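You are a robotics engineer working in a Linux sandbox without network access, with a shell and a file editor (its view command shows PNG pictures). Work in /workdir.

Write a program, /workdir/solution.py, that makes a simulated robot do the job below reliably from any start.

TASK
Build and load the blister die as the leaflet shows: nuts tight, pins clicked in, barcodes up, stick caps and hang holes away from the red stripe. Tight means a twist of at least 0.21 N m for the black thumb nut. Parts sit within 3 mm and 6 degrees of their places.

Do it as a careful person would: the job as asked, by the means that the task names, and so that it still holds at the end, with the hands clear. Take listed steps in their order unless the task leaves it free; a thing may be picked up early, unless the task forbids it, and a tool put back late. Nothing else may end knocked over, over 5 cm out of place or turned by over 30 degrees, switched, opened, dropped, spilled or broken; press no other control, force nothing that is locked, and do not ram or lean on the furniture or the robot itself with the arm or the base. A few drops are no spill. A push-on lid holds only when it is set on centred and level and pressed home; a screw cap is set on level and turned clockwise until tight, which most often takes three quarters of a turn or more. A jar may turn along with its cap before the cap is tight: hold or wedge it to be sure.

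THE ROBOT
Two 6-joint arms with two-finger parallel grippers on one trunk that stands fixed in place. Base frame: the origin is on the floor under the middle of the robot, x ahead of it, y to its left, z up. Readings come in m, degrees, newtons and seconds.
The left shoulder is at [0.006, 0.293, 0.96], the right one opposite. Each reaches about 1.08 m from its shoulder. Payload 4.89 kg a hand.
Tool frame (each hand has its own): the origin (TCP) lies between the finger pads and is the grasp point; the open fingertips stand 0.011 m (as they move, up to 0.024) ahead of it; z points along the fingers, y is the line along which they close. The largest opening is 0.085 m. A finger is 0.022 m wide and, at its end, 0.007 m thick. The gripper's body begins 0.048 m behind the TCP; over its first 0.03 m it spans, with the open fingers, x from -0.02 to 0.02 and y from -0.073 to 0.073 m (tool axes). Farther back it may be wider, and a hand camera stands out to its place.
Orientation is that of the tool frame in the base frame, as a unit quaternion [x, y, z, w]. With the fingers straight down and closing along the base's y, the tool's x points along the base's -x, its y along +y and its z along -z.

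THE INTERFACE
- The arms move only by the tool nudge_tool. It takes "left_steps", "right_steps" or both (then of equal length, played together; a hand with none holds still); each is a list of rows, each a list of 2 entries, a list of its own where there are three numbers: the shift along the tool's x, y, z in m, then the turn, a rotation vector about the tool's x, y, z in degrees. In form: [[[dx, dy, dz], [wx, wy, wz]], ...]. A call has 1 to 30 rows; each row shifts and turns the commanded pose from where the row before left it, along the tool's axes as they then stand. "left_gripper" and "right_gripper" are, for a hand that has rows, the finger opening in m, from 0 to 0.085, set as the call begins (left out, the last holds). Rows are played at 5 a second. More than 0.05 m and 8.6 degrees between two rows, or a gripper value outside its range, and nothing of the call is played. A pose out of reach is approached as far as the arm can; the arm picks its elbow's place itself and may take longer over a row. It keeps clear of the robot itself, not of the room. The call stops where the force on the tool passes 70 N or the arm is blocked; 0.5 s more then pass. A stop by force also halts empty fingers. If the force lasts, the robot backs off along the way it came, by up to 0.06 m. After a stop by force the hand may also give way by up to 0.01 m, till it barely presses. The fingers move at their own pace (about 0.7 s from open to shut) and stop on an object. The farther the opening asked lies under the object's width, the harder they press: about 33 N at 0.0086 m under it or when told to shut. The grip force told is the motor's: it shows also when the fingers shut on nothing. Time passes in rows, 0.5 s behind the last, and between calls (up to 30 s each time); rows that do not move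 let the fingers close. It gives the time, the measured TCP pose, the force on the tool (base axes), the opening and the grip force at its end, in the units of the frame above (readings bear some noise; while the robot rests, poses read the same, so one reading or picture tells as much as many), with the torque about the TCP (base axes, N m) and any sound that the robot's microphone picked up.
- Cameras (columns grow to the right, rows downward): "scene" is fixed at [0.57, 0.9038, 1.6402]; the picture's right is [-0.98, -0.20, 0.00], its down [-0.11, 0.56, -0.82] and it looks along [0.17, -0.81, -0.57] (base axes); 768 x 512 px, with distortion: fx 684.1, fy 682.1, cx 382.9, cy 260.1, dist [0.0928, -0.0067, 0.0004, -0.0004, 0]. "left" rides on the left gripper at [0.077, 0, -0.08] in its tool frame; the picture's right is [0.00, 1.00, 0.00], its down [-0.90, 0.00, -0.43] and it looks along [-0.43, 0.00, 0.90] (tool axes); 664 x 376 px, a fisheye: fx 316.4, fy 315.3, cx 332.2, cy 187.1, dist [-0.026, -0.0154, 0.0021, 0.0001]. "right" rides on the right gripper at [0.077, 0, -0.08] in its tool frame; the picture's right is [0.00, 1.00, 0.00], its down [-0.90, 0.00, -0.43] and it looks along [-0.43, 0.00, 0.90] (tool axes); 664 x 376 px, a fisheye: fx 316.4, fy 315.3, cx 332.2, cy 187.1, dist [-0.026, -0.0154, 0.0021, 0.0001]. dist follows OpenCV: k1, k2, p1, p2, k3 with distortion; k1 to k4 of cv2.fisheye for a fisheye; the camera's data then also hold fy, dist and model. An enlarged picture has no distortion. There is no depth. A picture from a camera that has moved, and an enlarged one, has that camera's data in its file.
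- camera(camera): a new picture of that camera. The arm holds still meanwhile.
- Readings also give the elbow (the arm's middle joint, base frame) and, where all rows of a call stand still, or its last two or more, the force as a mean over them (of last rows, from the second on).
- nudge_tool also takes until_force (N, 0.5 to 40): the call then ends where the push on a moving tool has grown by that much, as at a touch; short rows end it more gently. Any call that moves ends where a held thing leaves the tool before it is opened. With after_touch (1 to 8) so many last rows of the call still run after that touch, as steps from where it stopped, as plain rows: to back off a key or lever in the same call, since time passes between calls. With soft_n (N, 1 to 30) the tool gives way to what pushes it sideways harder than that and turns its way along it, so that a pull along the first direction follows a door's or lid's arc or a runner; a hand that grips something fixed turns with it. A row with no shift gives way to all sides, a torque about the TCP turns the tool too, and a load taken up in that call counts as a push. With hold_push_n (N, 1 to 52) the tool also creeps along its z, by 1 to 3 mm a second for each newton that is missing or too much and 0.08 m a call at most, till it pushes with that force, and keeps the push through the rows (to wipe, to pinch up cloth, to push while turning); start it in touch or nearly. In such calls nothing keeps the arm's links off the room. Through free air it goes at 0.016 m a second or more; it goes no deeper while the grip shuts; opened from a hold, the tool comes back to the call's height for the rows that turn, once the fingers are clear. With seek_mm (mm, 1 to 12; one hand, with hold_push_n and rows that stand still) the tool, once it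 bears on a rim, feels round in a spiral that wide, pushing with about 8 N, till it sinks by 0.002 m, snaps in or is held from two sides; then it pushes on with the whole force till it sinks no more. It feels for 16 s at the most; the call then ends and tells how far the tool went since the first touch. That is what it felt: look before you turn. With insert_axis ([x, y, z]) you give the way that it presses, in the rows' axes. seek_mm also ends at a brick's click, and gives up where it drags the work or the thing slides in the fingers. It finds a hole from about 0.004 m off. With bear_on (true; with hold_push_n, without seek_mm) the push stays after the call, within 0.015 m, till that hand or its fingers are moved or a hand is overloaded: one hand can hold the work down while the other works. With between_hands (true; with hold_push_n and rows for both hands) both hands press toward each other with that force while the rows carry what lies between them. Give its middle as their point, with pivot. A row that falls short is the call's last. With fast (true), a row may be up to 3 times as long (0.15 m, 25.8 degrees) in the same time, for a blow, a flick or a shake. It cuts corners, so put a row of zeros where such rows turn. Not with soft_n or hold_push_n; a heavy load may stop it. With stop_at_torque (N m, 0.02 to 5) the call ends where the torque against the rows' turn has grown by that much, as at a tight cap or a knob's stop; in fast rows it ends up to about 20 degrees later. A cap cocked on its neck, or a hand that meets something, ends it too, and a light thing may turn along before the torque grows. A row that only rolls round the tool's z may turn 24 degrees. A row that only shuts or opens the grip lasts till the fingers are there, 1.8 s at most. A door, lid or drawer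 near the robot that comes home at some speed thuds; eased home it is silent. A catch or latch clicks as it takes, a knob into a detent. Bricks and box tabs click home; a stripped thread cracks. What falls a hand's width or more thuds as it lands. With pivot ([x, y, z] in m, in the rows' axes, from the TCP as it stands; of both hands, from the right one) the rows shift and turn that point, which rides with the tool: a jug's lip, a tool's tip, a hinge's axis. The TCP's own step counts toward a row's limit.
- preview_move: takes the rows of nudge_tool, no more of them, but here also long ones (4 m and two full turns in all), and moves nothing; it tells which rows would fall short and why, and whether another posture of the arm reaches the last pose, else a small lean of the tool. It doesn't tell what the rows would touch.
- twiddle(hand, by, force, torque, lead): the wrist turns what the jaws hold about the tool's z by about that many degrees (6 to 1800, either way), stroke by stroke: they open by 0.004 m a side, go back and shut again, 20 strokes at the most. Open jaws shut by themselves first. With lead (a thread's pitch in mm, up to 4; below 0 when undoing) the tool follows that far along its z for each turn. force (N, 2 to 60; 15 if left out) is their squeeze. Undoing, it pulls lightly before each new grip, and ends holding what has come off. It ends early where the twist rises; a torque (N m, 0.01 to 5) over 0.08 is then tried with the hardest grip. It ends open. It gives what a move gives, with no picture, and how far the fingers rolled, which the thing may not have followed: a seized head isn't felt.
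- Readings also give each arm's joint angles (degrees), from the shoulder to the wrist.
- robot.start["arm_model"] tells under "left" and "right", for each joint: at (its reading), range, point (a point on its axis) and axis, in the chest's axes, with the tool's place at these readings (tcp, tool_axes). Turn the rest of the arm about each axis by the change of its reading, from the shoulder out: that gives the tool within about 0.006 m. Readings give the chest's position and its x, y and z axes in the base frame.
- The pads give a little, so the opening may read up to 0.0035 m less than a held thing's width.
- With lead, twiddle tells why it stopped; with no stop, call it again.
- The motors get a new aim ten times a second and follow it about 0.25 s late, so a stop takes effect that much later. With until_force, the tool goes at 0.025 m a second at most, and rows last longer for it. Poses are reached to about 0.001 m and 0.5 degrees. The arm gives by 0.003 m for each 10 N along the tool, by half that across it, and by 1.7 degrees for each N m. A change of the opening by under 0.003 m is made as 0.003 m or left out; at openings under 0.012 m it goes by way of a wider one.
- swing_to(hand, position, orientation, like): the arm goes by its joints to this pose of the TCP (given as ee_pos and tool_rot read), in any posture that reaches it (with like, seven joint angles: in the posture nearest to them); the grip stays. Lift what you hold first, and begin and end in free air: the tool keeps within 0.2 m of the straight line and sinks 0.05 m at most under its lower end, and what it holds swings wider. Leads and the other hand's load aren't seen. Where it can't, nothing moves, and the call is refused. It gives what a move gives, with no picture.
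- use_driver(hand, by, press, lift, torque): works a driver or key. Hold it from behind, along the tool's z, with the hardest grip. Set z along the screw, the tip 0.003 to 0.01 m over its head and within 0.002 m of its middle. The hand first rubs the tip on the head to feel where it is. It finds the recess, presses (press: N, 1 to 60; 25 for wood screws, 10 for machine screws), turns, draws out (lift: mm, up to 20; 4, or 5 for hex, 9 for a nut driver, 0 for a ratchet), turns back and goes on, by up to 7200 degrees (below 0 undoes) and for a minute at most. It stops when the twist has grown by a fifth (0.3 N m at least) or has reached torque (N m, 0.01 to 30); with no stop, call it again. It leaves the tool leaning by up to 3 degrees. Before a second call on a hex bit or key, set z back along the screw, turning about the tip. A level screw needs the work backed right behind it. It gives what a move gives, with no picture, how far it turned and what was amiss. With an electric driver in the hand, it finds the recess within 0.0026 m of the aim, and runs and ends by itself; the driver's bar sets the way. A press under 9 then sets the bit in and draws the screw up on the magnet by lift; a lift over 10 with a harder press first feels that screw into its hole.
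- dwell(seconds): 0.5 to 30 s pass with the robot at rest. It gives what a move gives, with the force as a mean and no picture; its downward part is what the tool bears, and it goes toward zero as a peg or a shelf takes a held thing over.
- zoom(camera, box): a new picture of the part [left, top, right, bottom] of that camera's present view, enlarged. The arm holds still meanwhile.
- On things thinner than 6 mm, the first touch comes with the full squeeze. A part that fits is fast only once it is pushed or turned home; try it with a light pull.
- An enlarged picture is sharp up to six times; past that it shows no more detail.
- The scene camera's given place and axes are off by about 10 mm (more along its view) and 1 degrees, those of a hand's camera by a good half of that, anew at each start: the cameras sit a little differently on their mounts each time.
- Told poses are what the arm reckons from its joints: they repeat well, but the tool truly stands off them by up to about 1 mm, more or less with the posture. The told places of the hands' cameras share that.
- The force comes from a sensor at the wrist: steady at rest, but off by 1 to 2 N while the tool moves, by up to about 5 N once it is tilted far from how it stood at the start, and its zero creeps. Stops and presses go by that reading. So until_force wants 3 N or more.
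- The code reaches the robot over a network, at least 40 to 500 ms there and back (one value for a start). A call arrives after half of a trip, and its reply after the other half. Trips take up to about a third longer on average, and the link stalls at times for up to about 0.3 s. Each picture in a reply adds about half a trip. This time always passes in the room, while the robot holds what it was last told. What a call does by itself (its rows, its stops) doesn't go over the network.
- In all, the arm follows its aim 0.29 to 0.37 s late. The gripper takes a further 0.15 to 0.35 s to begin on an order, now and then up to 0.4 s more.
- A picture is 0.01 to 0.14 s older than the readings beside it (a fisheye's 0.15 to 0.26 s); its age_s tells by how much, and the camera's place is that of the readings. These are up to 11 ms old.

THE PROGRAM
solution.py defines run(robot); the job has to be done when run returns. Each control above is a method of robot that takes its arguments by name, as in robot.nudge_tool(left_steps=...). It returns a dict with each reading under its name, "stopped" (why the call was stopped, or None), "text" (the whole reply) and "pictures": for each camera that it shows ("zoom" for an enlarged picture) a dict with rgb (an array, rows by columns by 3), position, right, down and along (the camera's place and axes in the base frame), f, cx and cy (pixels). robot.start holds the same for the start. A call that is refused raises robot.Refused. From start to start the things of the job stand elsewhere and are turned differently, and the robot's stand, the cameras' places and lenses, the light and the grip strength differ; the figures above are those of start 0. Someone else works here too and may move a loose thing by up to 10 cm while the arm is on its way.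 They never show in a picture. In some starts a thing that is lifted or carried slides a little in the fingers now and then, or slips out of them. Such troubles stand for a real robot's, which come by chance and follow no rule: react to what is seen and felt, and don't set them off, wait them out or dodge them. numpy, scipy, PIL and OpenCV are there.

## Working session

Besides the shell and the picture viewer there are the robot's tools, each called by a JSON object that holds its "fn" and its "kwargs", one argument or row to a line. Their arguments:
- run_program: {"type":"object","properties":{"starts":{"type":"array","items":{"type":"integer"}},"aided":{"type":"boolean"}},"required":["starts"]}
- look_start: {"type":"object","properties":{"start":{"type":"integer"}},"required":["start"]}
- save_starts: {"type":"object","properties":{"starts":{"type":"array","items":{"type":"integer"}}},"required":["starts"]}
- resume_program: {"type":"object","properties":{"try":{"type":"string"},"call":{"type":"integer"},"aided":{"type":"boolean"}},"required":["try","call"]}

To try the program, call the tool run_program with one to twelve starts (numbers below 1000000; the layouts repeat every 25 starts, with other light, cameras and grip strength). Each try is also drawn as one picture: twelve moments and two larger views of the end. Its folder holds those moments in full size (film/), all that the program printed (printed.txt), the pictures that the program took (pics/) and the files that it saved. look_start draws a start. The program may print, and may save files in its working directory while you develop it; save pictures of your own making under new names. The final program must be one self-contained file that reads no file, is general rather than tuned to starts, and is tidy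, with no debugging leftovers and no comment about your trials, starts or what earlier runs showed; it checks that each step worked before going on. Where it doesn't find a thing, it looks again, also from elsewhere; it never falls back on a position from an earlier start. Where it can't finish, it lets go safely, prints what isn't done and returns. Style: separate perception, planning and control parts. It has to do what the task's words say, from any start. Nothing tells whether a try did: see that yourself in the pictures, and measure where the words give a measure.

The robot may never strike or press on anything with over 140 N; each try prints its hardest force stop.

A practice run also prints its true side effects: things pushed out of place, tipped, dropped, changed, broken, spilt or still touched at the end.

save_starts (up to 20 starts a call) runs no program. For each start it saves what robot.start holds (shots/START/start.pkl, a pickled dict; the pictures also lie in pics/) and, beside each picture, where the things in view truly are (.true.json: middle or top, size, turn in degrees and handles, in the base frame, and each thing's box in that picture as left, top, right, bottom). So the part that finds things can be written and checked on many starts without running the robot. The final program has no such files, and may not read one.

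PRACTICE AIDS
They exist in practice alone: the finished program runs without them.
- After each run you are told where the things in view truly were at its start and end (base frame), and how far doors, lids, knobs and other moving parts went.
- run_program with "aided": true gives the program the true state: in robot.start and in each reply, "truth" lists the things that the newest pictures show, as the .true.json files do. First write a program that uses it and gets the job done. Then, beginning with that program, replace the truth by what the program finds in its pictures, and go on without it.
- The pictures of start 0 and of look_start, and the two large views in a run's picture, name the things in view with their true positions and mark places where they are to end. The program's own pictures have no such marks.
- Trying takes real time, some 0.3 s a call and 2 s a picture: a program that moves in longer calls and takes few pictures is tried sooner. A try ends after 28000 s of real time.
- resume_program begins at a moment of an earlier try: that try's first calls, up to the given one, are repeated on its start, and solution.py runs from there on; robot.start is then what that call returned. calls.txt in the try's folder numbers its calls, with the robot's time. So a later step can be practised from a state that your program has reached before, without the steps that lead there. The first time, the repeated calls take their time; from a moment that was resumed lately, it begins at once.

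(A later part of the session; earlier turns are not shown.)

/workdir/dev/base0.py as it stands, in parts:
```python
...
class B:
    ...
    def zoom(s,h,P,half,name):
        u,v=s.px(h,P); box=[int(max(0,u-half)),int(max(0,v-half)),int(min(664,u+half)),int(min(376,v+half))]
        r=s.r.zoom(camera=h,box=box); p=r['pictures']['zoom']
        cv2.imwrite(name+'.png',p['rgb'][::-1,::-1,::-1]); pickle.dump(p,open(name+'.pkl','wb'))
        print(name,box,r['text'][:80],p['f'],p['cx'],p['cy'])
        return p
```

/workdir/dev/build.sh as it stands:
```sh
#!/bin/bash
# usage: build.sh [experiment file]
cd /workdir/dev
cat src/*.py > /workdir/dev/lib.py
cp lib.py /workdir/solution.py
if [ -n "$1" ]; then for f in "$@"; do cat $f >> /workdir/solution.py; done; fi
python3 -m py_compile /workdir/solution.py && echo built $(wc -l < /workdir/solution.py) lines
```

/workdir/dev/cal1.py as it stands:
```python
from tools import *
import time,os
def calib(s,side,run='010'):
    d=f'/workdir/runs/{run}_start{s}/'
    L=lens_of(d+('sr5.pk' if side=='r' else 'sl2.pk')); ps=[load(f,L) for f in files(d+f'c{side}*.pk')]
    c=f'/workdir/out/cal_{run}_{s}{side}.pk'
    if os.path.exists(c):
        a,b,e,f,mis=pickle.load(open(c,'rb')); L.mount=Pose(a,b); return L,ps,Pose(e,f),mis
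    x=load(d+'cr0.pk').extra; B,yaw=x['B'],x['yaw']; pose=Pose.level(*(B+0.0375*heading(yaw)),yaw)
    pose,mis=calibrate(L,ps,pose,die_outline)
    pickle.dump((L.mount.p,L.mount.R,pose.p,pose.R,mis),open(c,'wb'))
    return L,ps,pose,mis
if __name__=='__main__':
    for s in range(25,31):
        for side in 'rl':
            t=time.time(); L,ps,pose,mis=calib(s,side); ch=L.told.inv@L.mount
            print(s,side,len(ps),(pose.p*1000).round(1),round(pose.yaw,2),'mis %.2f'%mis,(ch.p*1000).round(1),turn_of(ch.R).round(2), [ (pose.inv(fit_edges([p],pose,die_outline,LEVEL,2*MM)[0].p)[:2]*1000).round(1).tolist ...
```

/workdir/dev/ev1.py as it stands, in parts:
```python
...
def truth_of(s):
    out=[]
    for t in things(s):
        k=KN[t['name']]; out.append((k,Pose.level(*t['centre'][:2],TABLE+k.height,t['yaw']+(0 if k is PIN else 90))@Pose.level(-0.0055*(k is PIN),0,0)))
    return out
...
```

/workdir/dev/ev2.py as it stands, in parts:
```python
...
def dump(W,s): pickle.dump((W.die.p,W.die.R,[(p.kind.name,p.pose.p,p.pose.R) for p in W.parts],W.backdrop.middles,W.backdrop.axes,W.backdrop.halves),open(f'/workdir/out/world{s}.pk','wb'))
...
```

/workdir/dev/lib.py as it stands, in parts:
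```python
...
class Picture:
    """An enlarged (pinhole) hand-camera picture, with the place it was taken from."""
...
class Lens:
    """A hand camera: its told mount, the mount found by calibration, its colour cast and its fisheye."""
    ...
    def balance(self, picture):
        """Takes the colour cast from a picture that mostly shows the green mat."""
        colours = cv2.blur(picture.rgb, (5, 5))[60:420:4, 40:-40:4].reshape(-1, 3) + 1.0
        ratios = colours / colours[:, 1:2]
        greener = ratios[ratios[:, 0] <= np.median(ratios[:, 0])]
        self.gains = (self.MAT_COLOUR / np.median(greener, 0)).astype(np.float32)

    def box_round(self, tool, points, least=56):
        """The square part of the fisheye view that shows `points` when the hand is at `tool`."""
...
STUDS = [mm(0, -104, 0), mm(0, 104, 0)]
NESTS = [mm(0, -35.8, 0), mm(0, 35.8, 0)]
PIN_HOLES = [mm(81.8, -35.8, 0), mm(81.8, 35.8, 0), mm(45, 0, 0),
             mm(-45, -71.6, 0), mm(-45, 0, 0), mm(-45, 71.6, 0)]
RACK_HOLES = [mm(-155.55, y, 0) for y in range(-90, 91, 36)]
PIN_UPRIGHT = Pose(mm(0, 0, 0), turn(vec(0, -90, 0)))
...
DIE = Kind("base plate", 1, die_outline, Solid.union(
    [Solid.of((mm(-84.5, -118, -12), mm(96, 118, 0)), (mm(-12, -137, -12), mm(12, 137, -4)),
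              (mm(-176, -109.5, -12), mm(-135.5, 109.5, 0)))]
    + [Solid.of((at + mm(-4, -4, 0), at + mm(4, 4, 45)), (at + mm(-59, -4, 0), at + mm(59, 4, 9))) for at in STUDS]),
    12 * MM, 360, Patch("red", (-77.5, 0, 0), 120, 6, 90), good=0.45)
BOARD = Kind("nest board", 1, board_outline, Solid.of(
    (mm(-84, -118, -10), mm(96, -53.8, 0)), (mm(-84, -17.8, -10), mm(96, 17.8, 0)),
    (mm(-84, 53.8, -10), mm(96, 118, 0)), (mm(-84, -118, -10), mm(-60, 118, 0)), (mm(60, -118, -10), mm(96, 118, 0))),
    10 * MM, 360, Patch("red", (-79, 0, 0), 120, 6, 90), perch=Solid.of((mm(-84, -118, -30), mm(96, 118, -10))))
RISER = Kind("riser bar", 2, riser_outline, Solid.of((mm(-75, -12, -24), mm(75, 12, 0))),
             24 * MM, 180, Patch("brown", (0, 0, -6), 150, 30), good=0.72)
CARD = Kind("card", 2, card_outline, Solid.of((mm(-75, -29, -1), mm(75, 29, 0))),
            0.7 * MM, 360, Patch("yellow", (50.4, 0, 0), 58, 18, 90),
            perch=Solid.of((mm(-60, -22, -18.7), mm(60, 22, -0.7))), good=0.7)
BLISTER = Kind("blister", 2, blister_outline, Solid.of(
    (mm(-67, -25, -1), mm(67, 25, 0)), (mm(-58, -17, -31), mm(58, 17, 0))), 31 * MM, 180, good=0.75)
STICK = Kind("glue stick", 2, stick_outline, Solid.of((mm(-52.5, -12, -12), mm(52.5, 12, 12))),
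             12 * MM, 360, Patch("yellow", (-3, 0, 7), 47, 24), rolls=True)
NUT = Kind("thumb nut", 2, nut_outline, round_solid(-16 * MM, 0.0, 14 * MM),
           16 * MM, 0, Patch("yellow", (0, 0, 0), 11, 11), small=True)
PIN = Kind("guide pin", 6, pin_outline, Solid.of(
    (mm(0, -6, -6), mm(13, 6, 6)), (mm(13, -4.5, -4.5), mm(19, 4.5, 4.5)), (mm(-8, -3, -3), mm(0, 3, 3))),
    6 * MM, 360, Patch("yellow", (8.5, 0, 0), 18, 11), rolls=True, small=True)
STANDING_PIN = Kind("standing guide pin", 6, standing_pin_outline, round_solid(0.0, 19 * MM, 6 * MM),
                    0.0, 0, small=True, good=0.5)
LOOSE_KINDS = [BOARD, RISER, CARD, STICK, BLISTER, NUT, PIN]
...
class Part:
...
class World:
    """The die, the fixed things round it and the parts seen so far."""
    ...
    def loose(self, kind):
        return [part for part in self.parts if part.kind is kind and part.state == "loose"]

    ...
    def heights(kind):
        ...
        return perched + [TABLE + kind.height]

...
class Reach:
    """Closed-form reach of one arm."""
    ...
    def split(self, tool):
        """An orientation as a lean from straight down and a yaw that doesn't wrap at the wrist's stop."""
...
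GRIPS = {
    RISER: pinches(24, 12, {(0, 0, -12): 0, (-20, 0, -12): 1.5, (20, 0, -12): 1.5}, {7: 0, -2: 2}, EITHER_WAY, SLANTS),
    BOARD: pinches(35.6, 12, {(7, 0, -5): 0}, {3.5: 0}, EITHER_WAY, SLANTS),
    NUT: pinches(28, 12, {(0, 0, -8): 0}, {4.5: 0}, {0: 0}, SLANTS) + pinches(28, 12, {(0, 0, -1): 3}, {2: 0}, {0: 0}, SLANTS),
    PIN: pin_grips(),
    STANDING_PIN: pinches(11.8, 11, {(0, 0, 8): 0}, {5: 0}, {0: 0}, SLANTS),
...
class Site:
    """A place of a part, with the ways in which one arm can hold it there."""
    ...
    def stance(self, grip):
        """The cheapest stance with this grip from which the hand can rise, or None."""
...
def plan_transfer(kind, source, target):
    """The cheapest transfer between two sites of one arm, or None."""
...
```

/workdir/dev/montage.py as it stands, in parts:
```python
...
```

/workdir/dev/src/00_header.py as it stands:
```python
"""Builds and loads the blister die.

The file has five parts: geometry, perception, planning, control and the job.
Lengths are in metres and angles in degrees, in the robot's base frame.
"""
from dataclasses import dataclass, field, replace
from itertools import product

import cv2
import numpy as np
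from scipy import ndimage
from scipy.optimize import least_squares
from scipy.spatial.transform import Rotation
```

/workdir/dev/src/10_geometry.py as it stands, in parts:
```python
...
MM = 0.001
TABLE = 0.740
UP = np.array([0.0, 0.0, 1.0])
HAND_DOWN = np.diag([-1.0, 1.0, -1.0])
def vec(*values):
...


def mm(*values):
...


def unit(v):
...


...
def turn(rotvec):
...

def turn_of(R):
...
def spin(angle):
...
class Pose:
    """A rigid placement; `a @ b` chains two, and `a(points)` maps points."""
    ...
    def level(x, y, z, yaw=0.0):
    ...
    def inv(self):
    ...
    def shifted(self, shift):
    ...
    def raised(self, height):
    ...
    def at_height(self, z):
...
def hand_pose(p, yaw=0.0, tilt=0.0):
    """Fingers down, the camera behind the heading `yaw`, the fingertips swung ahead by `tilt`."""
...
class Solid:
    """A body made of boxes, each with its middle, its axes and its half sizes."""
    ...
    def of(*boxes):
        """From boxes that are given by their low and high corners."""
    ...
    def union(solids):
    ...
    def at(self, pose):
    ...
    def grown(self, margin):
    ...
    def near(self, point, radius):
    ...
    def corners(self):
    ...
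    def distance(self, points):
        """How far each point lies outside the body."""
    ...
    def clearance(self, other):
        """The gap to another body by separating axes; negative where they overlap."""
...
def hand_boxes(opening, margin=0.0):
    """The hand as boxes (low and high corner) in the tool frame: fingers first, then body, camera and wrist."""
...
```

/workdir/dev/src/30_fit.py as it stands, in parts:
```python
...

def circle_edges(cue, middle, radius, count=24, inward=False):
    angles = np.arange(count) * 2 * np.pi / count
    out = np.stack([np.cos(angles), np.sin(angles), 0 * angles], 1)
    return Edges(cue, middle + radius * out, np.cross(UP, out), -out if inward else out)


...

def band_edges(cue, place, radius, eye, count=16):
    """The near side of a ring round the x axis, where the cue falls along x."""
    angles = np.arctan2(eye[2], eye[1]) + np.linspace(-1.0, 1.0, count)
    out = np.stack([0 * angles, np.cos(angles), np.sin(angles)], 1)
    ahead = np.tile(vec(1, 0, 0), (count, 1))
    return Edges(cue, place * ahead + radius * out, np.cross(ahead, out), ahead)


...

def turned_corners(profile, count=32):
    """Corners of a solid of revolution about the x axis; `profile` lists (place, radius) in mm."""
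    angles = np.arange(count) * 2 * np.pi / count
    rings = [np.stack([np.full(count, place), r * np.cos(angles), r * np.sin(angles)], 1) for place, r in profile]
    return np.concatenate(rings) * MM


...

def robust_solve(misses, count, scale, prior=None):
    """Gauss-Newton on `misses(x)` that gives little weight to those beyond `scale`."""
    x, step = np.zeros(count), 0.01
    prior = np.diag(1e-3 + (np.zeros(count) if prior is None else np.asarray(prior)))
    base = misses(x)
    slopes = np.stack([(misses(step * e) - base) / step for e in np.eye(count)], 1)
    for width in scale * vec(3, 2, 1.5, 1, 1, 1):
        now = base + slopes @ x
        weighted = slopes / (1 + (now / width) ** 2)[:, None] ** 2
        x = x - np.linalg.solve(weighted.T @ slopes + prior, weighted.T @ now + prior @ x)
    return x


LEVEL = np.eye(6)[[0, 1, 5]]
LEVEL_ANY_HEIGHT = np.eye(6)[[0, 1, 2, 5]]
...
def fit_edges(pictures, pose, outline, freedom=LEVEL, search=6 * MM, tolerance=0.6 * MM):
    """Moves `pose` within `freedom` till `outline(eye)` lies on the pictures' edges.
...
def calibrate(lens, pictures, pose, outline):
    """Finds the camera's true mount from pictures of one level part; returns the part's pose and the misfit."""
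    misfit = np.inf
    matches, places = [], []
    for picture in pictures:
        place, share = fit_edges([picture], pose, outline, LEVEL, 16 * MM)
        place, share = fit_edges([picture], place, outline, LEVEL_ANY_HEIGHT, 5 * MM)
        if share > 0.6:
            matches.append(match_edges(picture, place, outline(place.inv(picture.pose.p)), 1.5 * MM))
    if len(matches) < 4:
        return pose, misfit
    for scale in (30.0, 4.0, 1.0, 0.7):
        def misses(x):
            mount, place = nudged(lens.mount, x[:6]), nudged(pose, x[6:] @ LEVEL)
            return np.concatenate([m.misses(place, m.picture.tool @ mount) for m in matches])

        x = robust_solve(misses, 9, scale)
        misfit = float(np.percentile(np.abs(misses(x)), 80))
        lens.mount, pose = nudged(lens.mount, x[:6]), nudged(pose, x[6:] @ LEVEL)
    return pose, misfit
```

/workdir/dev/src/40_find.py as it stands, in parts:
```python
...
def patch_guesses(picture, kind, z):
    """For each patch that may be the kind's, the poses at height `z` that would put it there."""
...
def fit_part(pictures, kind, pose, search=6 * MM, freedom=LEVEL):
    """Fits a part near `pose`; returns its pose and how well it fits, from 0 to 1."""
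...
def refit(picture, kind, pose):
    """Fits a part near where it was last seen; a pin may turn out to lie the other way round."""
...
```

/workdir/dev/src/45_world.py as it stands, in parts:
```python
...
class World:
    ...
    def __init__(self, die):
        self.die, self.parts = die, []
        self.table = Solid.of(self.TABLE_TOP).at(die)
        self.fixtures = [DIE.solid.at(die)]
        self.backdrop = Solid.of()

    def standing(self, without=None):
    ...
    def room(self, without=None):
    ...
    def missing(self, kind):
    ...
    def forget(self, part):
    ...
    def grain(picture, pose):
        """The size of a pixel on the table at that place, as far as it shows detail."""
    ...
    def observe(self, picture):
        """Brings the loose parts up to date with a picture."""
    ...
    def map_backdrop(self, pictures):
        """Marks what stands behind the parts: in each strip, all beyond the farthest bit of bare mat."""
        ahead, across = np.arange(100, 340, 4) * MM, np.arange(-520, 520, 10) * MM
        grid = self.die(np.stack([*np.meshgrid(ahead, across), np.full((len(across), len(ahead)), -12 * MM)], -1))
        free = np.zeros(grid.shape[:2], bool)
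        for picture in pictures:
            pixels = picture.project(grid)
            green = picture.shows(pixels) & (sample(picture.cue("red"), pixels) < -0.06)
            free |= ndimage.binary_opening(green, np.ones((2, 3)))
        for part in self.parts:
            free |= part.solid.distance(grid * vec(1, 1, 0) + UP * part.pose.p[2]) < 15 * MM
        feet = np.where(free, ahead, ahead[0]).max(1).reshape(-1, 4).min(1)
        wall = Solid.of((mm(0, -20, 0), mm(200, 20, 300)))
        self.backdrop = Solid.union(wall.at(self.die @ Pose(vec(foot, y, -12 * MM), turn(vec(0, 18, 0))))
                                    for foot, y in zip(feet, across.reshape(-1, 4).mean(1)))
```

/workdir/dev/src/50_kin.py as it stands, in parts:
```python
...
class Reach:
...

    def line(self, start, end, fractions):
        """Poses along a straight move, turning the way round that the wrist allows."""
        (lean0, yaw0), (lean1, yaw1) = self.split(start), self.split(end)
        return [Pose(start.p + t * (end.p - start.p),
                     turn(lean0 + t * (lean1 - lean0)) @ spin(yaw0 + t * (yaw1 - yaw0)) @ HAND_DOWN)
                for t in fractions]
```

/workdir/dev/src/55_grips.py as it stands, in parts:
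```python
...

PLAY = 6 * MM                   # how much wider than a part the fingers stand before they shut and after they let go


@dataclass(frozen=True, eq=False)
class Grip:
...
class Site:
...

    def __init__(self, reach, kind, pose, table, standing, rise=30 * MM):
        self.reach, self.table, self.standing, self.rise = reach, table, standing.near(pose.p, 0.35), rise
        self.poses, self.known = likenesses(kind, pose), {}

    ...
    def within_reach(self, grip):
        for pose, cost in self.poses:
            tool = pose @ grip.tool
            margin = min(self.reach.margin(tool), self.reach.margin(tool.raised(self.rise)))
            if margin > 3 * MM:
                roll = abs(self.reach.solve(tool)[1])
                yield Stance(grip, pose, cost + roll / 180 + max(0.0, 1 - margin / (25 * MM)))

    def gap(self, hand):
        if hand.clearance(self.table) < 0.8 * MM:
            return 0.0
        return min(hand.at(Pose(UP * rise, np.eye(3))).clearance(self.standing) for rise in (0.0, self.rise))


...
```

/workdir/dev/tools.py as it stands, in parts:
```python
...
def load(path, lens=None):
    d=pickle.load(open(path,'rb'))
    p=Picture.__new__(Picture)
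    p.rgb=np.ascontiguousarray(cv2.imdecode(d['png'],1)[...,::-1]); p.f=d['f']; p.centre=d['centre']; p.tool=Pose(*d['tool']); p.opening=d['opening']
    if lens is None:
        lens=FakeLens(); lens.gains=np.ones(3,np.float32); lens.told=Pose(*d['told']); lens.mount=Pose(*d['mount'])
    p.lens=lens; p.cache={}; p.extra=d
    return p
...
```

```bash
cd /workdir/dev/src; cat > 57_relay.py <<'E'

# ----------------------------------------------------------------------------
# Planning: handing a part on by way of the table
# ----------------------------------------------------------------------------

def site(reach, world, kind, pose, without=None):
    rise = (60 if kind in (RISER, BOARD) else 30) * MM
    return Site(reach, kind, pose, world.table, world.standing(without), rise)


def free_places(world, part):
    """Poses on the bare table for a part, the handiest first."""
    kind, standing = part.kind, world.standing(part)
    side = np.sign(world.die.inv(part.pose.p)[1])
    spots = [mm(x, y, 0) for x in range(-200, 120, 25) for y in range(-500, 501, 25)]
    spots.sort(key=lambda spot: np.linalg.norm(spot - mm(-150, 200 * side, 0)))
    yaws = sorted(range(-180, 180, 30), key=abs) if kind.period else [0]
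    on_table = world.table.grown(mm(-15, -150, 100))
    for spot in spots:
        middle = world.die(spot) * vec(1, 1, 0) + UP * (TABLE + kind.height)
        if standing.distance(middle) > 30 * MM:
            for pose in (Pose(middle, world.die.R @ spin(yaw)) for yaw in yaws if -90 <= yaw < 90 or kind.period > 180):
                solid = kind.solid.at(pose)
                if on_table.distance(solid.corners).max() < 0 and solid.clearance(standing) > 12 * MM:
                    yield pose


def plan_relay(arms, world, part, target, tries=150):
    """An arm and its transfer of the part to a place from which the first arm can take it to `target`, or None."""
    sources = {arm: site(arm.reach, world, part.kind, part.pose, part) for arm in arms}
    able = [arm for arm in arms if any(sources[arm].stance(grip) for grip in GRIPS[part.kind])]
    plans = []
    for pose in islice(free_places(world, part), tries if able else 0):
        stops = {arm: site(arm.reach, world, part.kind, pose, part) for arm in arms}
        onward = plan_transfer(part.kind, stops[arms[0]], target)
        for arm in able if onward else []:
            if transfer := plan_transfer(part.kind, sources[arm], stops[arm]):
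                plans.append((transfer.cost + onward.cost, arm, transfer))
        if len(plans) >= 8:
            break
    return min(plans, key=lambda plan: plan[0])[1:] if plans else None
E
sed -i 's/^from itertools import product/from itertools import islice, product/' 00_header.py
cd ..; ./build.sh
cat > pl1.py <<'E'
from ev1 import *
import time,sys
START=pickle.load(open('/workdir/shots/0/start.pkl','rb'))
class A:
    def __init__(s,side): s.reach=Reach(START,side); s.side=side
R,L=A('right'),A('left')
D=pickle.load(open('/workdir/out/dies.pk','rb')); D[0]=np.array([0.855,-0.2]); D[23]=np.array([0.805,-0.25])
def truth_world(s):
    p=np.round((D[s]-[0.005,0])/0.05)*0.05+[0.005,0]; W=World(Pose.level(*p,0.752))
    for k,P in truth_of(s):
        if k is BOARD: P=P@Pose.level(-0.006,0,0)
        if k.perch: P=P.at_height(W.heights(k)[0])
        W.parts.append(Part(k,P))
        if k.perch: W.fixtures.append(k.perch.at(P))
    wall = Solid.of((mm(0,-220,0), mm(200,220,300)))
    far=max([W.die.inv(q.solid.corners)[:,0].max() for q in W.parts if abs(W.die.inv(q.pose.p)[1])<0.2]+[0.16])+0.01
    W.backdrop=wall.at(W.die@Pose(vec(far,0,-0.012),turn(vec(0,18,0))))
    return W
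SEATS=[(PIN,Pose(h,PIN_UPRIGHT.R)) for h in RACK_HOLES]+[(RISER,Pose.level(*(h+mm(0,0,24)))) for h in STUDS]+[(BOARD,Pose.level(0,0,0.034))]+[(NUT,Pose.level(*(h+mm(0,0,58)))) for h in STUDS[:1]]\
  +[(STANDING_PIN,Pose.level(*(h+mm(0,0,34)))) for h in PIN_HOLES]+[(BLISTER,Pose.level(*(h+mm(0,0,39)))) for h in NESTS]+[(STICK,Pose.level(*(h+mm(0,0,41)))) for h in NESTS]+[(CARD,Pose.level(*(h+mm(0,0,40)))) for h in NESTS]
if __name__=='__main__':
  for s in map(int,sys.argv[1:]):
    W=truth_world(s); out=[]; t0=time.time()
    for kind,seat in SEATS:
        goal=W.die@seat
        if kind in(BLISTER,STICK,CARD): W.fixtures.append(Solid.of())
        tgt=site(R.reach,W,kind,goal)
        plans=[(plan_transfer(kind,site(R.reach,W,kind,p.pose,p),tgt),p) for p in W.loose(kind)]
        good=[x for x in plans if x[0]]
        if good: pl,p=min(good,key=lambda x:x[0].cost); out.append(f'{kind.name.split()[-1][:3]}{pl.cost:.1f}')
        else:
            for _,p in plans:
                t=time.time(); r=plan_relay([R,L],W,p,tgt)
                if r: out.append(f'{kind.name.split()[-1][:3]}[{r[0].side[0]}{r[1].cost:.1f} {time.time()-t:.0f}s]'); break
            else: out.append(f'{kind.name.split()[-1][:3]}[FAIL {(W.die.inv(p.pose.p)*1000).round()[:2]} {p.pose.yaw:.0f}]')
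        p.pose=goal; p.state='home'
        if kind is PIN: p.kind=STANDING_PIN; p.pose=Pose(goal.p,np.eye(3)); p.state='loose'
        if kind in(BLISTER,STICK,CARD): p.pose=p.pose.raised(-0.004 if kind is not STICK else -0.024)
    print(s,W.die.p[:2],'%.0fs'%(time.time()-t0),' '.join(out),flush=True)
E
(python3 pl1.py $(seq 0 12) > /tmp/a.txt 2>&1 & python3 pl1.py $(seq 13 24) > /tmp/b.txt 2>&1; wait; cat /tmp/a.txt /tmp/b.txt)
```

```text
built 1135 lines
0 [ 0.855 -0.2  ] 10s pin3.8 pin3.5 pin3.7 pin5.0 pin[r8.9 1s] pin[r4.2 1s] bar0.5 bar0.7 boa[l1.8 0s] nut0.0 pin2.1 pin2.5 pin2.0 pin1.9 pin2.0 pin2.0 bli1.5 bli1.7 sti1.6 sti1.7 car1.2 car1.6
1 [ 0.855 -0.2  ] 11s pin3.2 pin3.2 pin3.3 pin4.3 pin[r3.5 1s] pin[r3.5 2s] bar0.5 bar0.8 boa[FAIL [ 49. 359.] -11] nut4.6 pin2.1 pin2.5 pin2.0 pin1.9 pin2.0 pin2.0 bli1.5 bli1.6 sti1.1 sti1.6 car1.1 car2.6
2 [ 0.805 -0.25 ] 9s pin3.0 pin3.1 pin3.1 pin3.7 pin5.2 pin[r5.4 1s] bar0.6 bar0.7 boa2.0 nut0.3 pin1.9 pin2.0 pin2.0 pin2.0 pin2.0 pin2.0 bli1.5 bli1.6 sti1.2 sti1.2 car1.1 car1.6
3 [ 0.855 -0.2  ] 7s pin3.4 pin3.7 pin3.7 pin4.7 pin5.1 pin[FAIL [ 102. -105.] -56] bar0.5 bar0.6 boa3.7 nut1.5 pin2.1 pin2.5 pin2.0 pin1.9 pin2.0 pin2.0 bli1.6 bli1.8 sti1.4 sti1.6 car1.0 car1.2
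4 [ 0.805 -0.25 ] 8s pin2.9 pin2.9 pin3.1 pin3.1 pin3.1 pin[r4.7 1s] bar0.6 bar0.6 boa2.4 nut1.7 pin1.9 pin2.0 pin2.0 pin2.0 pin2.0 pin2.0 bli1.5 bli1.6 sti1.2 sti1.5 car1.0 car1.2
5 [ 0.805 -0.25 ] 12s pin2.9 pin3.5 pin3.6 pin4.0 pin[r3.0 1s] pin[r4.2 1s] bar0.5 bar0.8 boa[l1.4 0s] nut0.1 pin1.9 pin2.0 pin2.0 pin2.0 pin2.0 pin2.0 bli1.5 bli1.7 sti1.6 sti2.3 car1.0 car1.7
6 [ 0.805 -0.2  ] 10s pin3.5 pin3.6 pin3.4 pin3.7 pin[l6.6 1s] pin[FAIL [-91. -66.] -115] bar0.5 bar0.6 boa3.2 nut0.1 pin1.9 pin2.0 pin2.0 pin2.0 pin2.0 pin2.0 bli1.5 bli1.9 sti1.3 sti1.9 car1.0 car1.1
7 [ 0.805 -0.25 ] 9s pin3.1 pin3.2 pin3.6 pin4.9 pin6.4 pin[FAIL [ -98. -114.] 59] bar0.5 bar0.6 boa2.4 nut0.1 pin1.9 pin2.0 pin2.0 pin2.0 pin2.0 pin2.0 bli1.5 bli2.1 sti1.3 sti1.7 car1.0 car1.2
8 [ 0.805 -0.2  ] 11s pin2.9 pin3.0 pin3.4 pin[r5.1 1s] pin[r6.1 1s] pin[r2.4 1s] bar0.5 bar0.6 boa2.7 nut0.3 pin1.9 pin2.0 pin2.0 pin2.0 pin2.0 pin2.0 bli1.5 bli2.0 sti1.5 sti1.8 car1.0 car1.2
9 [ 0.855 -0.2  ] 12s pin2.8 pin3.9 pin4.0 pin5.0 pin[r2.4 2s] pin[r4.5 2s] bar2.2 bar0.6 boa[l1.8 0s] nut0.0 pin2.1 pin2.5 pin2.0 pin1.9 pin2.0 pin2.0 bli1.6 bli2.2 sti1.5 sti1.6 car1.0 car1.1
10 [ 0.805 -0.3  ] 14s pin3.4 pin4.7 pin5.9 pin[r2.8 1s] pin[r4.4 2s] pin[FAIL [ -11. -209.] 87] bar0.5 bar0.6 boa2.1 nut1.4 pin1.9 pin2.0 pin2.0 pin2.0 pin2.0 pin2.0 bli1.5 bli1.6 sti1.3 sti2.1 car1.1 car1.2
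11 [ 0.805 -0.25 ] 10s pin2.8 pin3.0 pin3.4 pin4.2 pin5.1 pin[r5.2 1s] bar0.8 bar0.7 boa2.7 nut1.0 pin1.9 pin2.0 pin2.0 pin2.0 pin2.0 pin2.0 bli1.5 bli1.7 sti1.7 sti1.8 car1.2 car[FAIL [ 108. -138.] 32]
12 [ 0.805 -0.25 ] 13s pin3.1 pin3.4 pin3.7 pin5.1 pin[r2.3 1s] pin[r2.9 1s] bar0.3 bar0.7 boa1.9 nut1.9 pin1.9 pin2.0 pin2.0 pin2.0 pin2.0 pin2.0 bli1.5 bli1.8 sti1.2 sti1.6 car1.0 car1.1
13 [ 0.805 -0.2  ] 11s pin3.1 pin3.2 pin3.2 pin[r8.3 1s] pin[r3.2 1s] pin[r4.2 1s] bar0.5 bar0.6 boa3.2 nut0.0 pin1.9 pin2.0 pin2.0 pin2.0 pin2.0 pin2.0 bli1.6 bli1.9 sti1.6 sti2.3 car1.1 car1.2
14 [ 0.805 -0.3  ] 9s pin3.5 pin3.2 pin3.3 pin3.9 pin[FAIL [ 83. -76.] -127] pin[FAIL [-160. -101.] 55] bar0.5 bar0.7 boa2.4 nut2.2 pin1.9 pin2.0 pin2.0 pin2.0 pin2.0 pin2.0 bli1.7 bli1.8 sti1.4 sti2.3 car1.0 car1.0
15 [ 0.805 -0.2  ] 11s pin3.5 pin3.7 pin3.9 pin[r3.7 1s] pin[r5.5 1s] pin[FAIL [-97.  40.] 69] bar0.5 bar0.6 boa2.9 nut0.6 pin1.9 pin2.0 pin2.0 pin2.0 pin2.0 pin2.0 bli1.5 bli1.6 sti1.2 sti1.3 car1.0 car1.1
16 [ 0.855 -0.2  ] 12s pin3.0 pin3.5 pin4.2 pin[r5.7 1s] pin[l1.3 0s] pin[r3.9 1s] bar0.4 bar0.6 boa[l2.9 0s] nut1.4 pin2.1 pin2.5 pin2.0 pin1.9 pin2.0 pin2.0 bli1.5 bli1.6 sti1.6 sti1.9 car1.0 car1.6
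17 [ 0.855 -0.2  ] 10s pin3.3 pin3.4 pin3.5 pin3.7 pin6.3 pin[r3.5 1s] bar0.5 bar1.4 boa[r5.1 0s] nut0.0 pin2.1 pin2.5 pin2.0 pin1.9 pin2.0 pin2.0 bli1.5 bli1.6 sti1.5 sti1.5 car1.0 car1.1
18 [ 0.905 -0.2  ] 11s pin3.5 pin3.2 pin3.4 pin[r4.5 1s] pin[r5.2 1s] pin[r5.6 1s] bar1.1 bar1.4 boa[l2.8 0s] nut0.1 pin2.7 pin3.0 pin2.5 pin2.0 pin2.0 pin2.0 bli1.6 bli1.9 sti1.6 sti1.8 car1.4 car1.7
19 [ 0.855 -0.2  ] 11s pin3.1 pin3.6 pin3.6 pin4.3 pin[r5.2 1s] pin[r1.3 1s] bar0.5 bar0.6 boa[l2.7 0s] nut7.8 pin2.1 pin2.5 pin2.0 pin1.9 pin2.0 pin2.0 bli1.5 bli1.6 sti1.0 sti1.6 car1.2 car1.3
20 [ 0.805 -0.25 ] 10s pin2.9 pin3.1 pin3.4 pin3.5 pin[r3.4 1s] pin[r3.6 1s] bar0.6 bar0.6 boa2.2 nut0.1 pin1.9 pin2.0 pin2.0 pin2.0 pin2.0 pin2.0 bli1.5 bli1.6 sti1.4 sti1.5 car1.1 car1.2
21 [ 0.855 -0.2  ] 15s pin2.9 pin[r5.3 1s] pin[r4.3 1s] pin[r3.6 1s] pin[r2.9 1s] pin[r6.9 2s] bar0.5 bar0.7 boa3.3 nut0.2 pin2.1 pin2.5 pin2.0 pin1.9 pin2.0 pin2.0 bli1.6 bli1.8 sti1.1 sti2.0 car1.0 car1.6
22 [ 0.855 -0.2  ] 10s pin3.6 pin3.9 pin3.3 pin5.0 pin[r7.7 1s] pin[r8.6 1s] bar0.5 bar1.7 boa[l2.5 0s] nut0.0 pin2.1 pin2.5 pin2.0 pin1.9 pin2.0 pin2.0 bli1.5 bli1.9 sti1.4 sti2.7 car1.5 car1.7
23 [ 0.805 -0.25 ] 11s pin3.4 pin3.5 pin3.7 pin4.3 pin6.1 pin[FAIL [-32. -92.] 72] bar0.5 bar1.1 boa[l1.9 0s] nut0.6 pin1.9 pin2.0 pin2.0 pin2.0 pin2.0 pin2.0 bli1.5 bli2.8 sti1.1 sti1.8 car1.0 car1.1
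24 [ 0.805 -0.2  ] 10s pin3.1 pin3.6 pin3.6 pin3.7 pin[r0.8 1s] pin[FAIL [-146.  120.] -113] bar0.5 bar0.9 boa2.5 nut0.1 pin1.9 pin2.0 pin2.0 pin2.0 pin2.0 pin2.0 bli1.5 bli1.9 sti1.2 sti1.6 car1.1 car1.1
```

```bash
cd /workdir/dev/src; python3 - <<'E'
s=open('50_kin.py').read()
a=s.index('    def line(self')
s=s[:a]+'''    def line(self, start, end, shift, angle):
        """Poses along a straight move in steps of at most this size, turning the way round that the wrist allows."""
        (lean0, yaw0), (lean1, yaw1) = self.split(start), self.split(end)
        least = max(start.gap(end)[0] / shift, np.hypot(np.linalg.norm(lean1 - lean0), yaw1 - yaw0) / angle)
        for steps in count(int(least) + 1):
            poses = [Pose(start.p + t * (end.p - start.p),
                          turn(lean0 + t * (lean1 - lean0)) @ spin(yaw0 + t * (yaw1 - yaw0)) @ HAND_DOWN)
                     for t in np.arange(1, steps + 1) / steps]
            if all(a.gap(b)[1] <= angle for a, b in zip([start] + poses, poses)):
                return poses
'''
open('50_kin.py','w').write(s)
s=open('00_header.py').read()
s=s.replace('import islice, product','import count, islice, product')
open('00_header.py','w').write(s)
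s=open('30_fit.py').read()
s=s.replace('radius, count=24, inward=False):\n    angles = np.arange(count) * 2 * np.pi / count','radius, samples=24, inward=False):\n    angles = np.arange(samples) * 2 * np.pi / samples')
s=s.replace('eye, count=16):','eye, samples=16):').replace('np.linspace(-1.0, 1.0, count)','np.linspace(-1.0, 1.0, samples)').replace('(count, 1))','(samples, 1))')
s=s.replace('def turned_corners(profile, count=32):','def turned_corners(profile, samples=32):').replace('angles = np.arange(count) * 2 * np.pi / count','angles = np.arange(samples) * 2 * np.pi / samples').replace('np.full(count, place)','np.full(samples, place)')
s=s.replace('def robust_solve(misses, count, scale','def robust_solve(misses, unknowns, scale').replace('np.zeros(count)','np.zeros(unknowns)').replace('np.eye(count)','np.eye(unknowns)')
s=s.replace('    matches, places = [], []\n','    matches = []\n')
open('30_fit.py','w').write(s)

s=open('40_find.py').read()
s+='''

def find_die(picture):
    """The base plate's rough pose in a picture from a camera that isn't calibrated yet, or None."""
    best, least = None, 0.6
    for guesses in patch_guesses(picture, DIE, TABLE + DIE.height):
        for guess in guesses:
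            pose, _ = fit_edges([picture], guess, DIE.outline, LEVEL, 16 * MM)
            _, share = fit_part([picture], DIE, pose, 5 * MM, LEVEL_ANY_HEIGHT)
            if share > least:
                best, least = pose, share
    return best
'''
open('40_find.py','w').write(s)

s=open('45_world.py').read()
s=s.replace('''        self.backdrop = Solid.of()
''','''        self.backdrop = self.walls([170 * MM], [0.0], 600 * MM)
''')
a=s.index('        wall = Solid.of((mm(0, -20')
s=s[:a]+'''        self.backdrop = self.walls(feet, across.reshape(-1, 4).mean(1), 40 * MM)

    def walls(self, feet, places, width):
        """Strips of wall that lean back from these places on the table."""
        wall = Solid.of((vec(0, -width / 2, 0), vec(0.2, width / 2, 0.3)))
        return Solid.union(wall.at(self.die @ Pose(vec(foot, y, -DIE.height), turn(vec(0, 18, 0))))
                           for foot, y in zip(feet, places))
'''
open('45_world.py','w').write(s)

s=open('57_relay.py').read()
s=s.replace('''    rise = (60 if kind in (RISER, BOARD) else 30) * MM
    return Site(reach, kind, pose, world.table, world.standing(without), rise)
''','''    return Site(reach, kind, pose, world.table, world.standing(without))
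''')
s=s.replace('''    on_table = world.table.grown(mm(-15, -150, 100))
''','''    on_table = world.table.grown(mm(-30, -150, 100))
''')
s=s.replace('''        if standing.distance(middle) > 30 * MM:
''','''        if standing.distance(middle) > 30 * MM and on_table.distance(middle) < -min(kind.solid.halves[0, 0], 0.03):
''')
s=s.replace('''                solid = kind.solid.at(pose)
                if on_table.distance(solid.corners).max() < 0 and solid.clearance(standing) > 12 * MM:
''','''                if kind.solid.at(pose).clearance(standing) > 12 * MM:
''')
open('57_relay.py','w').write(s)
s=open('55_grips.py').read()
s=s.replace('''after they let go

''','''after they let go
HOVER = 60 * MM                 # how high over a grip the hand looks, and how far it then moves straight down and up

''',1)
s=s.replace('''table, standing, rise=30 * MM):
        self.reach, self.table, self.standing, self.rise = reach, table, standing.near(pose.p, 0.35), rise''','''table, standing):
        self.reach, self.table, self.standing = reach, table, standing.near(pose.p, 0.35)''')
s=s.replace('tool.raised(self.rise)','tool.raised(HOVER)').replace('for rise in (0.0, self.rise))','for rise in (0, HOVER / 3, HOVER))')
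open('55_grips.py','w').write(s)
E
cat > 60_paths.py <<'E'

# ----------------------------------------------------------------------------
# Planning: views and routes
# ----------------------------------------------------------------------------

CRUISE = TABLE + 95 * MM        # nothing of the hand or its load comes lower than this on a longer move


def view_of(reach, lens, world, target, yaw, slant, distance):
    """A tool pose from which the camera faces `target`, leaning outward as far as the reach needs; or None."""
    hinge = np.cross(-UP, unit((target - reach.base) * vec(1, 1, 0)))
    hand = Solid.of(*hand_boxes(0.085))
    for lean in range(0, 60, 5):
        tool = Pose(vec(0, 0, 0), turn(hinge * lean) @ hand_pose(target, yaw, slant).R)
        tool = tool.shifted(target - (tool @ lens.mount)(UP * distance))
        if (reach.margin(tool) > 10 * MM and hand.at(tool).corners[:, 2].min() > CRUISE - 10 * MM
                and hand.at(tool).clearance(world.backdrop) > 15 * MM):
            return tool
    return None


def line_is_clear(reach, body, room, start, end, gap):
    """Whether a straight move stays within reach and keeps `gap` from the room, or what its ends leave of it."""
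    gap = min(gap, *(body.at(pose).clearance(room) - 2 * MM for pose in (start, end)))
    margin = min(0.0, reach.margin(start), reach.margin(end)) - 1 * MM
    return all(reach.margin(pose) > margin and body.at(pose).clearance(room) > gap
               for pose in reach.line(start, end, 20 * MM, 6.0))


def plan_route(reach, body, room, start, end):
    """Waypoints that take `body`, given in the tool frame, from start to end; None if there is no clear way."""
    distance, angle = start.gap(end)
    if distance < 50 * MM and angle < 30 and line_is_clear(reach, body, room, start, end, 10 * MM):
        return [end]
    for lift, pull in sorted(product((0, 0.03, 0.07, 0.12), (0, 0.03, 0.07, 0.15)), key=sum):
        ups = [pose.raised(max(0.0, CRUISE - body.at(pose).corners[:, 2].min()) + lift) for pose in (start, end)]
        ins = [pose.shifted(pull * unit((reach.base - pose.p) * vec(1, 1, 0))) for pose in ups]
        lowest = min(body.at(pose).corners[:, 2].min() for pose in reach.line(*ins, 40 * MM, 10.0))
        waypoints = [start, *ins, end]
        if (lowest > CRUISE - 10 * MM and min(reach.margin(pose) for pose in ins) > 0
                and all(line_is_clear(reach, body, room, a, b, 15 * MM) for a, b in zip(waypoints, waypoints[1:]))):
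            return waypoints[1:]
    return None
E
cat > 70_control.py <<'E'

# ----------------------------------------------------------------------------
# Control: one arm
# ----------------------------------------------------------------------------

class Trouble(Exception):
    """A step went wrong in a way that another attempt may mend."""


class Arm:
    """One arm with its gripper and camera."""
    ROW_TIME, ROW_SHIFT, ROW_TURN, ROWS = 0.2, 0.048, 8.4, 30

    def __init__(self, robot, side):
        self.robot, self.side = robot, side
        self.reach, self.lens = Reach(robot.start, side), Lens(robot.start, side)
        self.reply = robot.start
        self.aim, self.sounds = self.pose, []

    def read(self, name):
        return self.reply[f"{self.side}_{name}"]

    @property
    def pose(self):
        return Pose(np.array(self.read("ee_pos")), Rotation.from_quat(self.read("tool_rot")).as_matrix())

    @property
    def opening(self):
        return self.read("grip_width")

    @property
    def force(self):
        return np.array(self.read("wrist_force"))

    def note(self, reply):
        self.reply = reply
        self.sounds += [line for line in reply["text"].splitlines() if line.startswith("heard")]

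    def play(self, poses, opening=None, rest=0, **options):
        """Runs through the poses, one a row; returns why it was stopped, or None."""
        poses = list(poses)
        poses += (poses[-1:] or [self.aim]) * rest
        while poses:
            batch, poses = poses[:self.ROWS], poses[self.ROWS:]
            steps = [a.inv @ b for a, b in zip([self.aim] + batch, batch)]
            call = {self.side + "_steps": [[step.p.tolist(), turn_of(step.R).round(6).tolist()] for step in steps]}
            if opening is not None:
                call[self.side + "_gripper"], opening = float(np.clip(opening, 0.0, 0.085)), None
            self.note(self.robot.nudge_tool(**call, **options))
            self.aim = batch[-1]
            if self.reply["stopped"] or "hold_push_n" in options:
                self.aim = self.pose
                return self.reply["stopped"]
        return None

    def rows(self, start, waypoints, speed):
        poses = [start]
        for waypoint in waypoints:
            if max(poses[-1].gap(waypoint)) > 1e-5:
                poses += self.reach.line(poses[-1], waypoint, min(self.ROW_SHIFT, speed * self.ROW_TIME), self.ROW_TURN)
        return poses[1:]

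    def move(self, *waypoints, speed=0.24, **options):
        """Moves through free air."""
        if stopped := self.play(self.rows(self.aim, waypoints, speed), **options):
            raise Trouble(f"the {self.side} arm was stopped: {stopped}")

    def settle(self, tool, tolerance=0.25 * MM, speed=0.08):
        """Moves to a pose and works off what the joints fall short of it."""
        self.move(tool, speed=speed, rest=1)
        for _ in range(3):
            miss = self.pose.p - tool.p
            self.aim = self.pose
            if np.linalg.norm(miss * vec(1, 1, 0.4)) < tolerance and self.pose.gap(tool)[1] < 0.2:
                break
            self.move(tool, rest=1)

    def feel_down(self, tool, force, speed=0.025):
        """Goes down to a pose unless it meets this force first; returns how far above the pose it ended."""
        self.play(self.rows(self.aim, [tool], speed), until_force=force)
        return self.pose.p[2] - tool.p[2]

    def seek(self, push, width):
        """Presses straight down and feels round for a hole."""
        self.play([], rest=3, hold_push_n=push, seek_mm=width / MM, insert_axis=(self.aim.R.T @ -UP).tolist())

    def set_fingers(self, opening):
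        self.play([], opening, rest=1)

    def twiddle(self, angle, **options):
        self.note(self.robot.twiddle(hand=self.side, by=angle, **options))
        self.aim = self.pose

    def look(self, points=None):
        """An enlarged picture round `points`; without them, the widest square one."""
        least = self.lens.size[1] if points is None else 56
        points = (self.aim @ self.lens.mount)(UP) if points is None else points
        reply = self.robot.zoom(camera=self.side, box=self.lens.box_round(self.aim, points, least))
        return Picture(reply["pictures"]["zoom"], self.lens, self.opening)
E
cat > 75_handling.py <<'E'

# ----------------------------------------------------------------------------
# Control: looking round, and carrying parts
# ----------------------------------------------------------------------------

@dataclass(eq=False)
class Load:
    """A part in a hand."""
    part: Part
    grip: Grip
    held: Pose                  # the part's pose in the tool frame


class Bench:
    """Both arms at the table. One works at a time while the other is parked; the right one builds."""
    FIRST_VIEWS = [(0.82, -0.2), (0.72, -0.3), (0.8, -0.05), (0.8, -0.45), (0.65, -0.1)]
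    CALIBRATION_VIEWS = [(0, -20, 0.34), (0, 0, 0.23), (80, 0, 0.23), (80, -10, 0.32), (150, 0, 0.28),
                         (-100, -10, 0.32), (-100, 0, 0.23)]

    def __init__(self, robot):
        self.right, self.left = Arm(robot, "right"), Arm(robot, "left")
        self.arm, self.load, self.world = self.right, None, None

    @staticmethod
    def parking(arm):
        return hand_pose(vec(0.5, -0.5 * arm.reach.sign, 1.05))

    def use(self, arm):
        if arm is not self.arm:
            self.travel(self.parking(self.arm))
            self.arm = arm

    def travel(self, tool, opening=None):
        """Takes the working hand to a pose by a clear route, and lets it come to rest."""
        arm = self.arm
        body = [Solid.of(*hand_boxes(max(arm.opening, opening or 0)))]
        body += [self.load.part.kind.solid.at(self.load.held)] if self.load else []
        waypoints = plan_route(arm.reach, Solid.union(body), self.world.room(), arm.aim, tool)
        if waypoints is None:
            raise Trouble("there is no clear way for the hand")
        arm.move(*waypoints, opening=opening, rest=2)

    def look_at(self, target, yaw=0, slant=-10, distance=0.34):
        """A wide picture of a place on the table; None if the working arm can't get one."""
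        tool = view_of(self.arm.reach, self.arm.lens, self.world, target, yaw, slant, distance)
        if tool is None:
            return None
        self.travel(tool, 0.085)
        return self.arm.look()

    def locate_die(self):
        self.left.move(self.parking(self.left))
        for x, y in self.FIRST_VIEWS:
            self.right.move(hand_pose(vec(x, y, 1.04), 0, -10), opening=0.085, rest=2)
            picture = self.right.look()
            self.right.lens.balance(picture)
            if die := find_die(picture):
                self.world = World(die)
                return
        raise Trouble("the base plate is not to be seen")

    def calibrate(self, yaw, farther):
        """Finds the working camera's mount, and the die's place, from several looks at the die."""
        arm, die, pictures = self.arm, self.world.die, []
        for turn_on in (0, 25, -25):
            views = (self.look_at(die(mm(-38, 0, 0)), yaw + turn_on + view_yaw, slant, distance + farther)
                     for view_yaw, slant, distance in self.CALIBRATION_VIEWS)
            pictures += [picture for picture in views if picture]
            arm.lens.mount = arm.lens.told
            pose, misfit = calibrate(arm.lens, pictures, die, DIE.outline)
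            if misfit < 1.2:
                return pose, pictures
        raise Trouble(f"the {arm.side} camera's pictures of the base plate don't agree")

    def survey(self):
        """Calibrates both cameras and maps the table."""
        self.locate_die()
        die, pictures = self.calibrate(0, 0.0)
        self.world = World(die)
        pictures += self.sweep([(-130, 0), (-130, -240), (-130, -480), (110, -480), (110, -240), (110, 0)])
        self.use(self.left)
        left_side = self.sweep([(-130, 400), (-130, 220), (110, 400), (110, 220)])
        self.left.lens.balance(left_side[0])
        self.calibrate(-40, 0.03)
        for picture in pictures + left_side:
            self.world.observe(picture)
            picture.cache.clear()
        self.world.map_backdrop(pictures + left_side)

    def sweep(self, spots):
        pictures = [self.look_at(self.world.die(mm(x, y, -12))) for x, y in spots]
        return [picture for picture in pictures if picture]

    def search(self, kind, near):
        """Looks round, first near a place and then all over the table, till one more part of a kind is known."""
        wanted = self.world.missing(kind) - 1
        spots = [self.world.die(mm(x, y, -12)) for x in (-160, -30, 100) for y in range(-540, 460, 140)]
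        spots.sort(key=lambda spot: np.linalg.norm(spot - near))
        looks = [(near, 0, 0.3), (near, 90, 0.24), (near, -90, 0.24)]
        for spot, yaw, distance in looks + [(spot, yaw, 0.26) for yaw in (0, 100) for spot in spots]:
            self.use(self.left if self.world.die.inv(spot)[1] > 0.3 else self.right)
            if picture := self.look_at(spot, yaw, -10, distance):
                self.world.observe(picture)
            if self.world.missing(kind) <= wanted:
                return
        raise Trouble(f"a {kind.name} is not to be found")

    def site(self, kind, pose, without=None):
        return site(self.arm.reach, self.world, kind, pose, without)

    def close_look(self, kind, pose):
        margin = 25 * MM if kind.small else 10 * MM
        return self.arm.look(kind.solid.at(pose).grown(margin * vec(1, 1, 0)).corners)

    def line_up(self, part, target):
        """Hovers over a part and looks again till the plan to take it to `target` holds; None if it no longer does."""
        for looks in range(5):
            transfer = plan_transfer(part.kind, self.site(part.kind, part.pose, part), target)
            if transfer is None:
                return None
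            above = transfer.pick.tool.raised(HOVER)
            distance, angle = above.gap(self.arm.aim)
            if looks and distance < 15 * MM and angle < 25:
                return transfer
            self.travel(above, transfer.pick.grip.width + PLAY)
            picture = self.close_look(part.kind, part.pose)
            pose, share = refit(picture, part.kind, part.pose)
            if share < part.kind.good:
                self.world.forget(part)
                self.world.observe(self.arm.look())
                raise Trouble(f"a {part.kind.name} is no longer where it was seen")
            part.pose, part.grain = pose, self.world.grain(picture, pose)
        return transfer

    def take(self, part, stance):
        """Grips a part from the hover above it and lifts it."""
        arm, tool, grip = self.arm, stance.tool, stance.grip
        arm.move(tool.raised(HOVER - 10 * MM), opening=grip.width + PLAY)
        arm.settle(tool.raised(22 * MM), 0.5 * MM)
        if arm.feel_down(tool, 5.0) > 2.5 * MM:
            arm.move(tool.raised(HOVER), speed=0.08, rest=1)
            raise Trouble(f"the fingers met something beside a {part.kind.name}")
        arm.set_fingers(grip.shut)
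        held = arm.pose.inv @ stance.pose
        self.load = Load(part, grip, replace(grip.tool.inv, p=held.p * vec(1, 0, 1) + grip.tool.inv.p * vec(0, 1, 0)))
        part.state = "held"
        arm.move(tool.raised(15 * MM), speed=0.04)
        arm.move(tool.raised(HOVER), speed=0.12, rest=1)

    def let_go(self, pose, state):
        """Opens the fingers, notes the part at `pose` and rises to the hover above it."""
        arm, load = self.arm, self.load
        arm.set_fingers(load.grip.width + PLAY)
        load.part.pose, load.part.state, self.load = pose, state, None
        arm.move(arm.aim.raised(15 * MM), speed=0.05)
        arm.move(arm.aim.raised(HOVER - 15 * MM), speed=0.12, rest=2)
E
cd ..
cat > exp/dbg.py <<'E'

import pickle, time
np.set_printoptions(precision=4, suppress=True, linewidth=200)
def keep(pic, name, **extra):
    ok, buf = cv2.imencode('.jpg', pic.rgb[..., ::-1], [cv2.IMWRITE_JPEG_QUALITY, 98, cv2.IMWRITE_JPEG_SAMPLING_FACTOR, cv2.IMWRITE_JPEG_SAMPLING_FACTOR_444])
    pickle.dump(dict(png=buf, f=pic.f, centre=pic.centre, tool=(pic.tool.p, pic.tool.R), told=(pic.lens.told.p, pic.lens.told.R), mount=(pic.lens.mount.p, pic.lens.mount.R), gains=pic.lens.gains, opening=pic.opening, **extra), open(name + '.pk', 'wb'))
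    return pic
def extra_text(arm):
    return [l for l in arm.reply['text'].split('\n') if l.strip() and not l.startswith(('time', 'left', 'right', 'chest', 'truth'))]
def state(arm, tag='', ref=None):
    ref = ref or arm.aim
    d = (arm.pose.p - ref.p)*1000
    print(f"{tag} t={arm.reply['time']} d={d.round(1)} r={turn_of(arm.pose.R@ref.R.T).round(1)} w={arm.opening*1000:.1f} g={arm.read('finger_force')} F={arm.force} T={arm.read('ft_torque')}", extra_text(arm) or '')
KINDS={k.name:k for k in LOOSE_KINDS+[STANDING_PIN]}
def dump_state(b, name='state'):
    W=b.world; P=lambda p:(p.p,p.R); S=lambda s:(s.middles,s.axes,s.halves)
    d=dict(die=P(W.die), parts=[(p.kind.name,P(p.pose),p.grain,p.state) for p in W.parts], fixtures=[S(s) for s in W.fixtures], backdrop=S(W.backdrop),
           lens={a.side:(P(a.lens.mount),P(a.lens.told),a.lens.gains) for a in (b.right,b.left)}, arm=b.arm.side)
    pickle.dump(d,open(name+'.st','wb'))
def load_state(b, path):
    d=pickle.load(open(path,'rb')); W=b.world=World(Pose(*d['die']))
    W.parts=[Part(KINDS[n],Pose(*p),g,s) for n,p,g,s in d['parts']]; W.fixtures=[Solid(*s) for s in d['fixtures']]; W.backdrop=Solid(*d['backdrop'])
    for a in (b.right,b.left):
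        m,t,g=d['lens'][a.side]; a.lens.mount,a.lens.told,a.lens.gains=Pose(*m),Pose(*t),g
    b.arm=getattr(b,d['arm'])
E
cat > exp/sv.py <<'E'

def run(robot):
    b=Bench(robot); t=time.process_time()
    b.survey(); b.use(b.right); dump_state(b)
    print(b.right.reply['time'], round(time.process_time()-t), b.world.die.p, {k.name:b.world.missing(k) for k in LOOSE_KINDS if b.world.missing(k)})
E
./build.sh exp/dbg.py exp/sv.py; grep -n "start\[" src/*.py
```

```text
built 1404 lines
src/20_camera.py:73:        data, model = start["pictures"][side], start["arm_model"][side]
src/20_camera.py:75:        self.told = Pose(np.array(start[side + "_ee_pos"]), axes).inv @ self.told_pose(data)
src/50_kin.py:13:        self.base = np.array(start["arm_model"][side]["point"][0]) + start["chest position"]
```

```bash
cd /workdir/dev; cat >> exp/dbg.py <<'E'
_look=Arm.look; _n=[0]; TAG=['p']
def _logged_look(self, points=None):
    p=_look(self,points); _n[0]+=1
    keep(p, f'{_n[0]:03d}_{self.side[0]}_{TAG[0]}'); return p
Arm.look=_logged_look
def resume_bench(robot, path):
    now=robot.start; base=pickle.load(open('/workdir/shots/0/start.pkl','rb'))
    robot.start=base; b=Bench(robot); robot.start=now
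    for a in (b.right,b.left): a.reply=now; a.aim=a.pose
    load_state(b,path); return b
E
python3 - <<'E'
s=open('tools.py').read()
s=s.replace("lens.gains=np.ones(3,np.float32); lens.told","lens.gains=d.get('gains',np.ones(3,np.float32)); lens.told")
open('tools.py','w').write(s)
E
./build.sh exp/dbg.py exp/sv.py
```

```text
built 1414 lines
```

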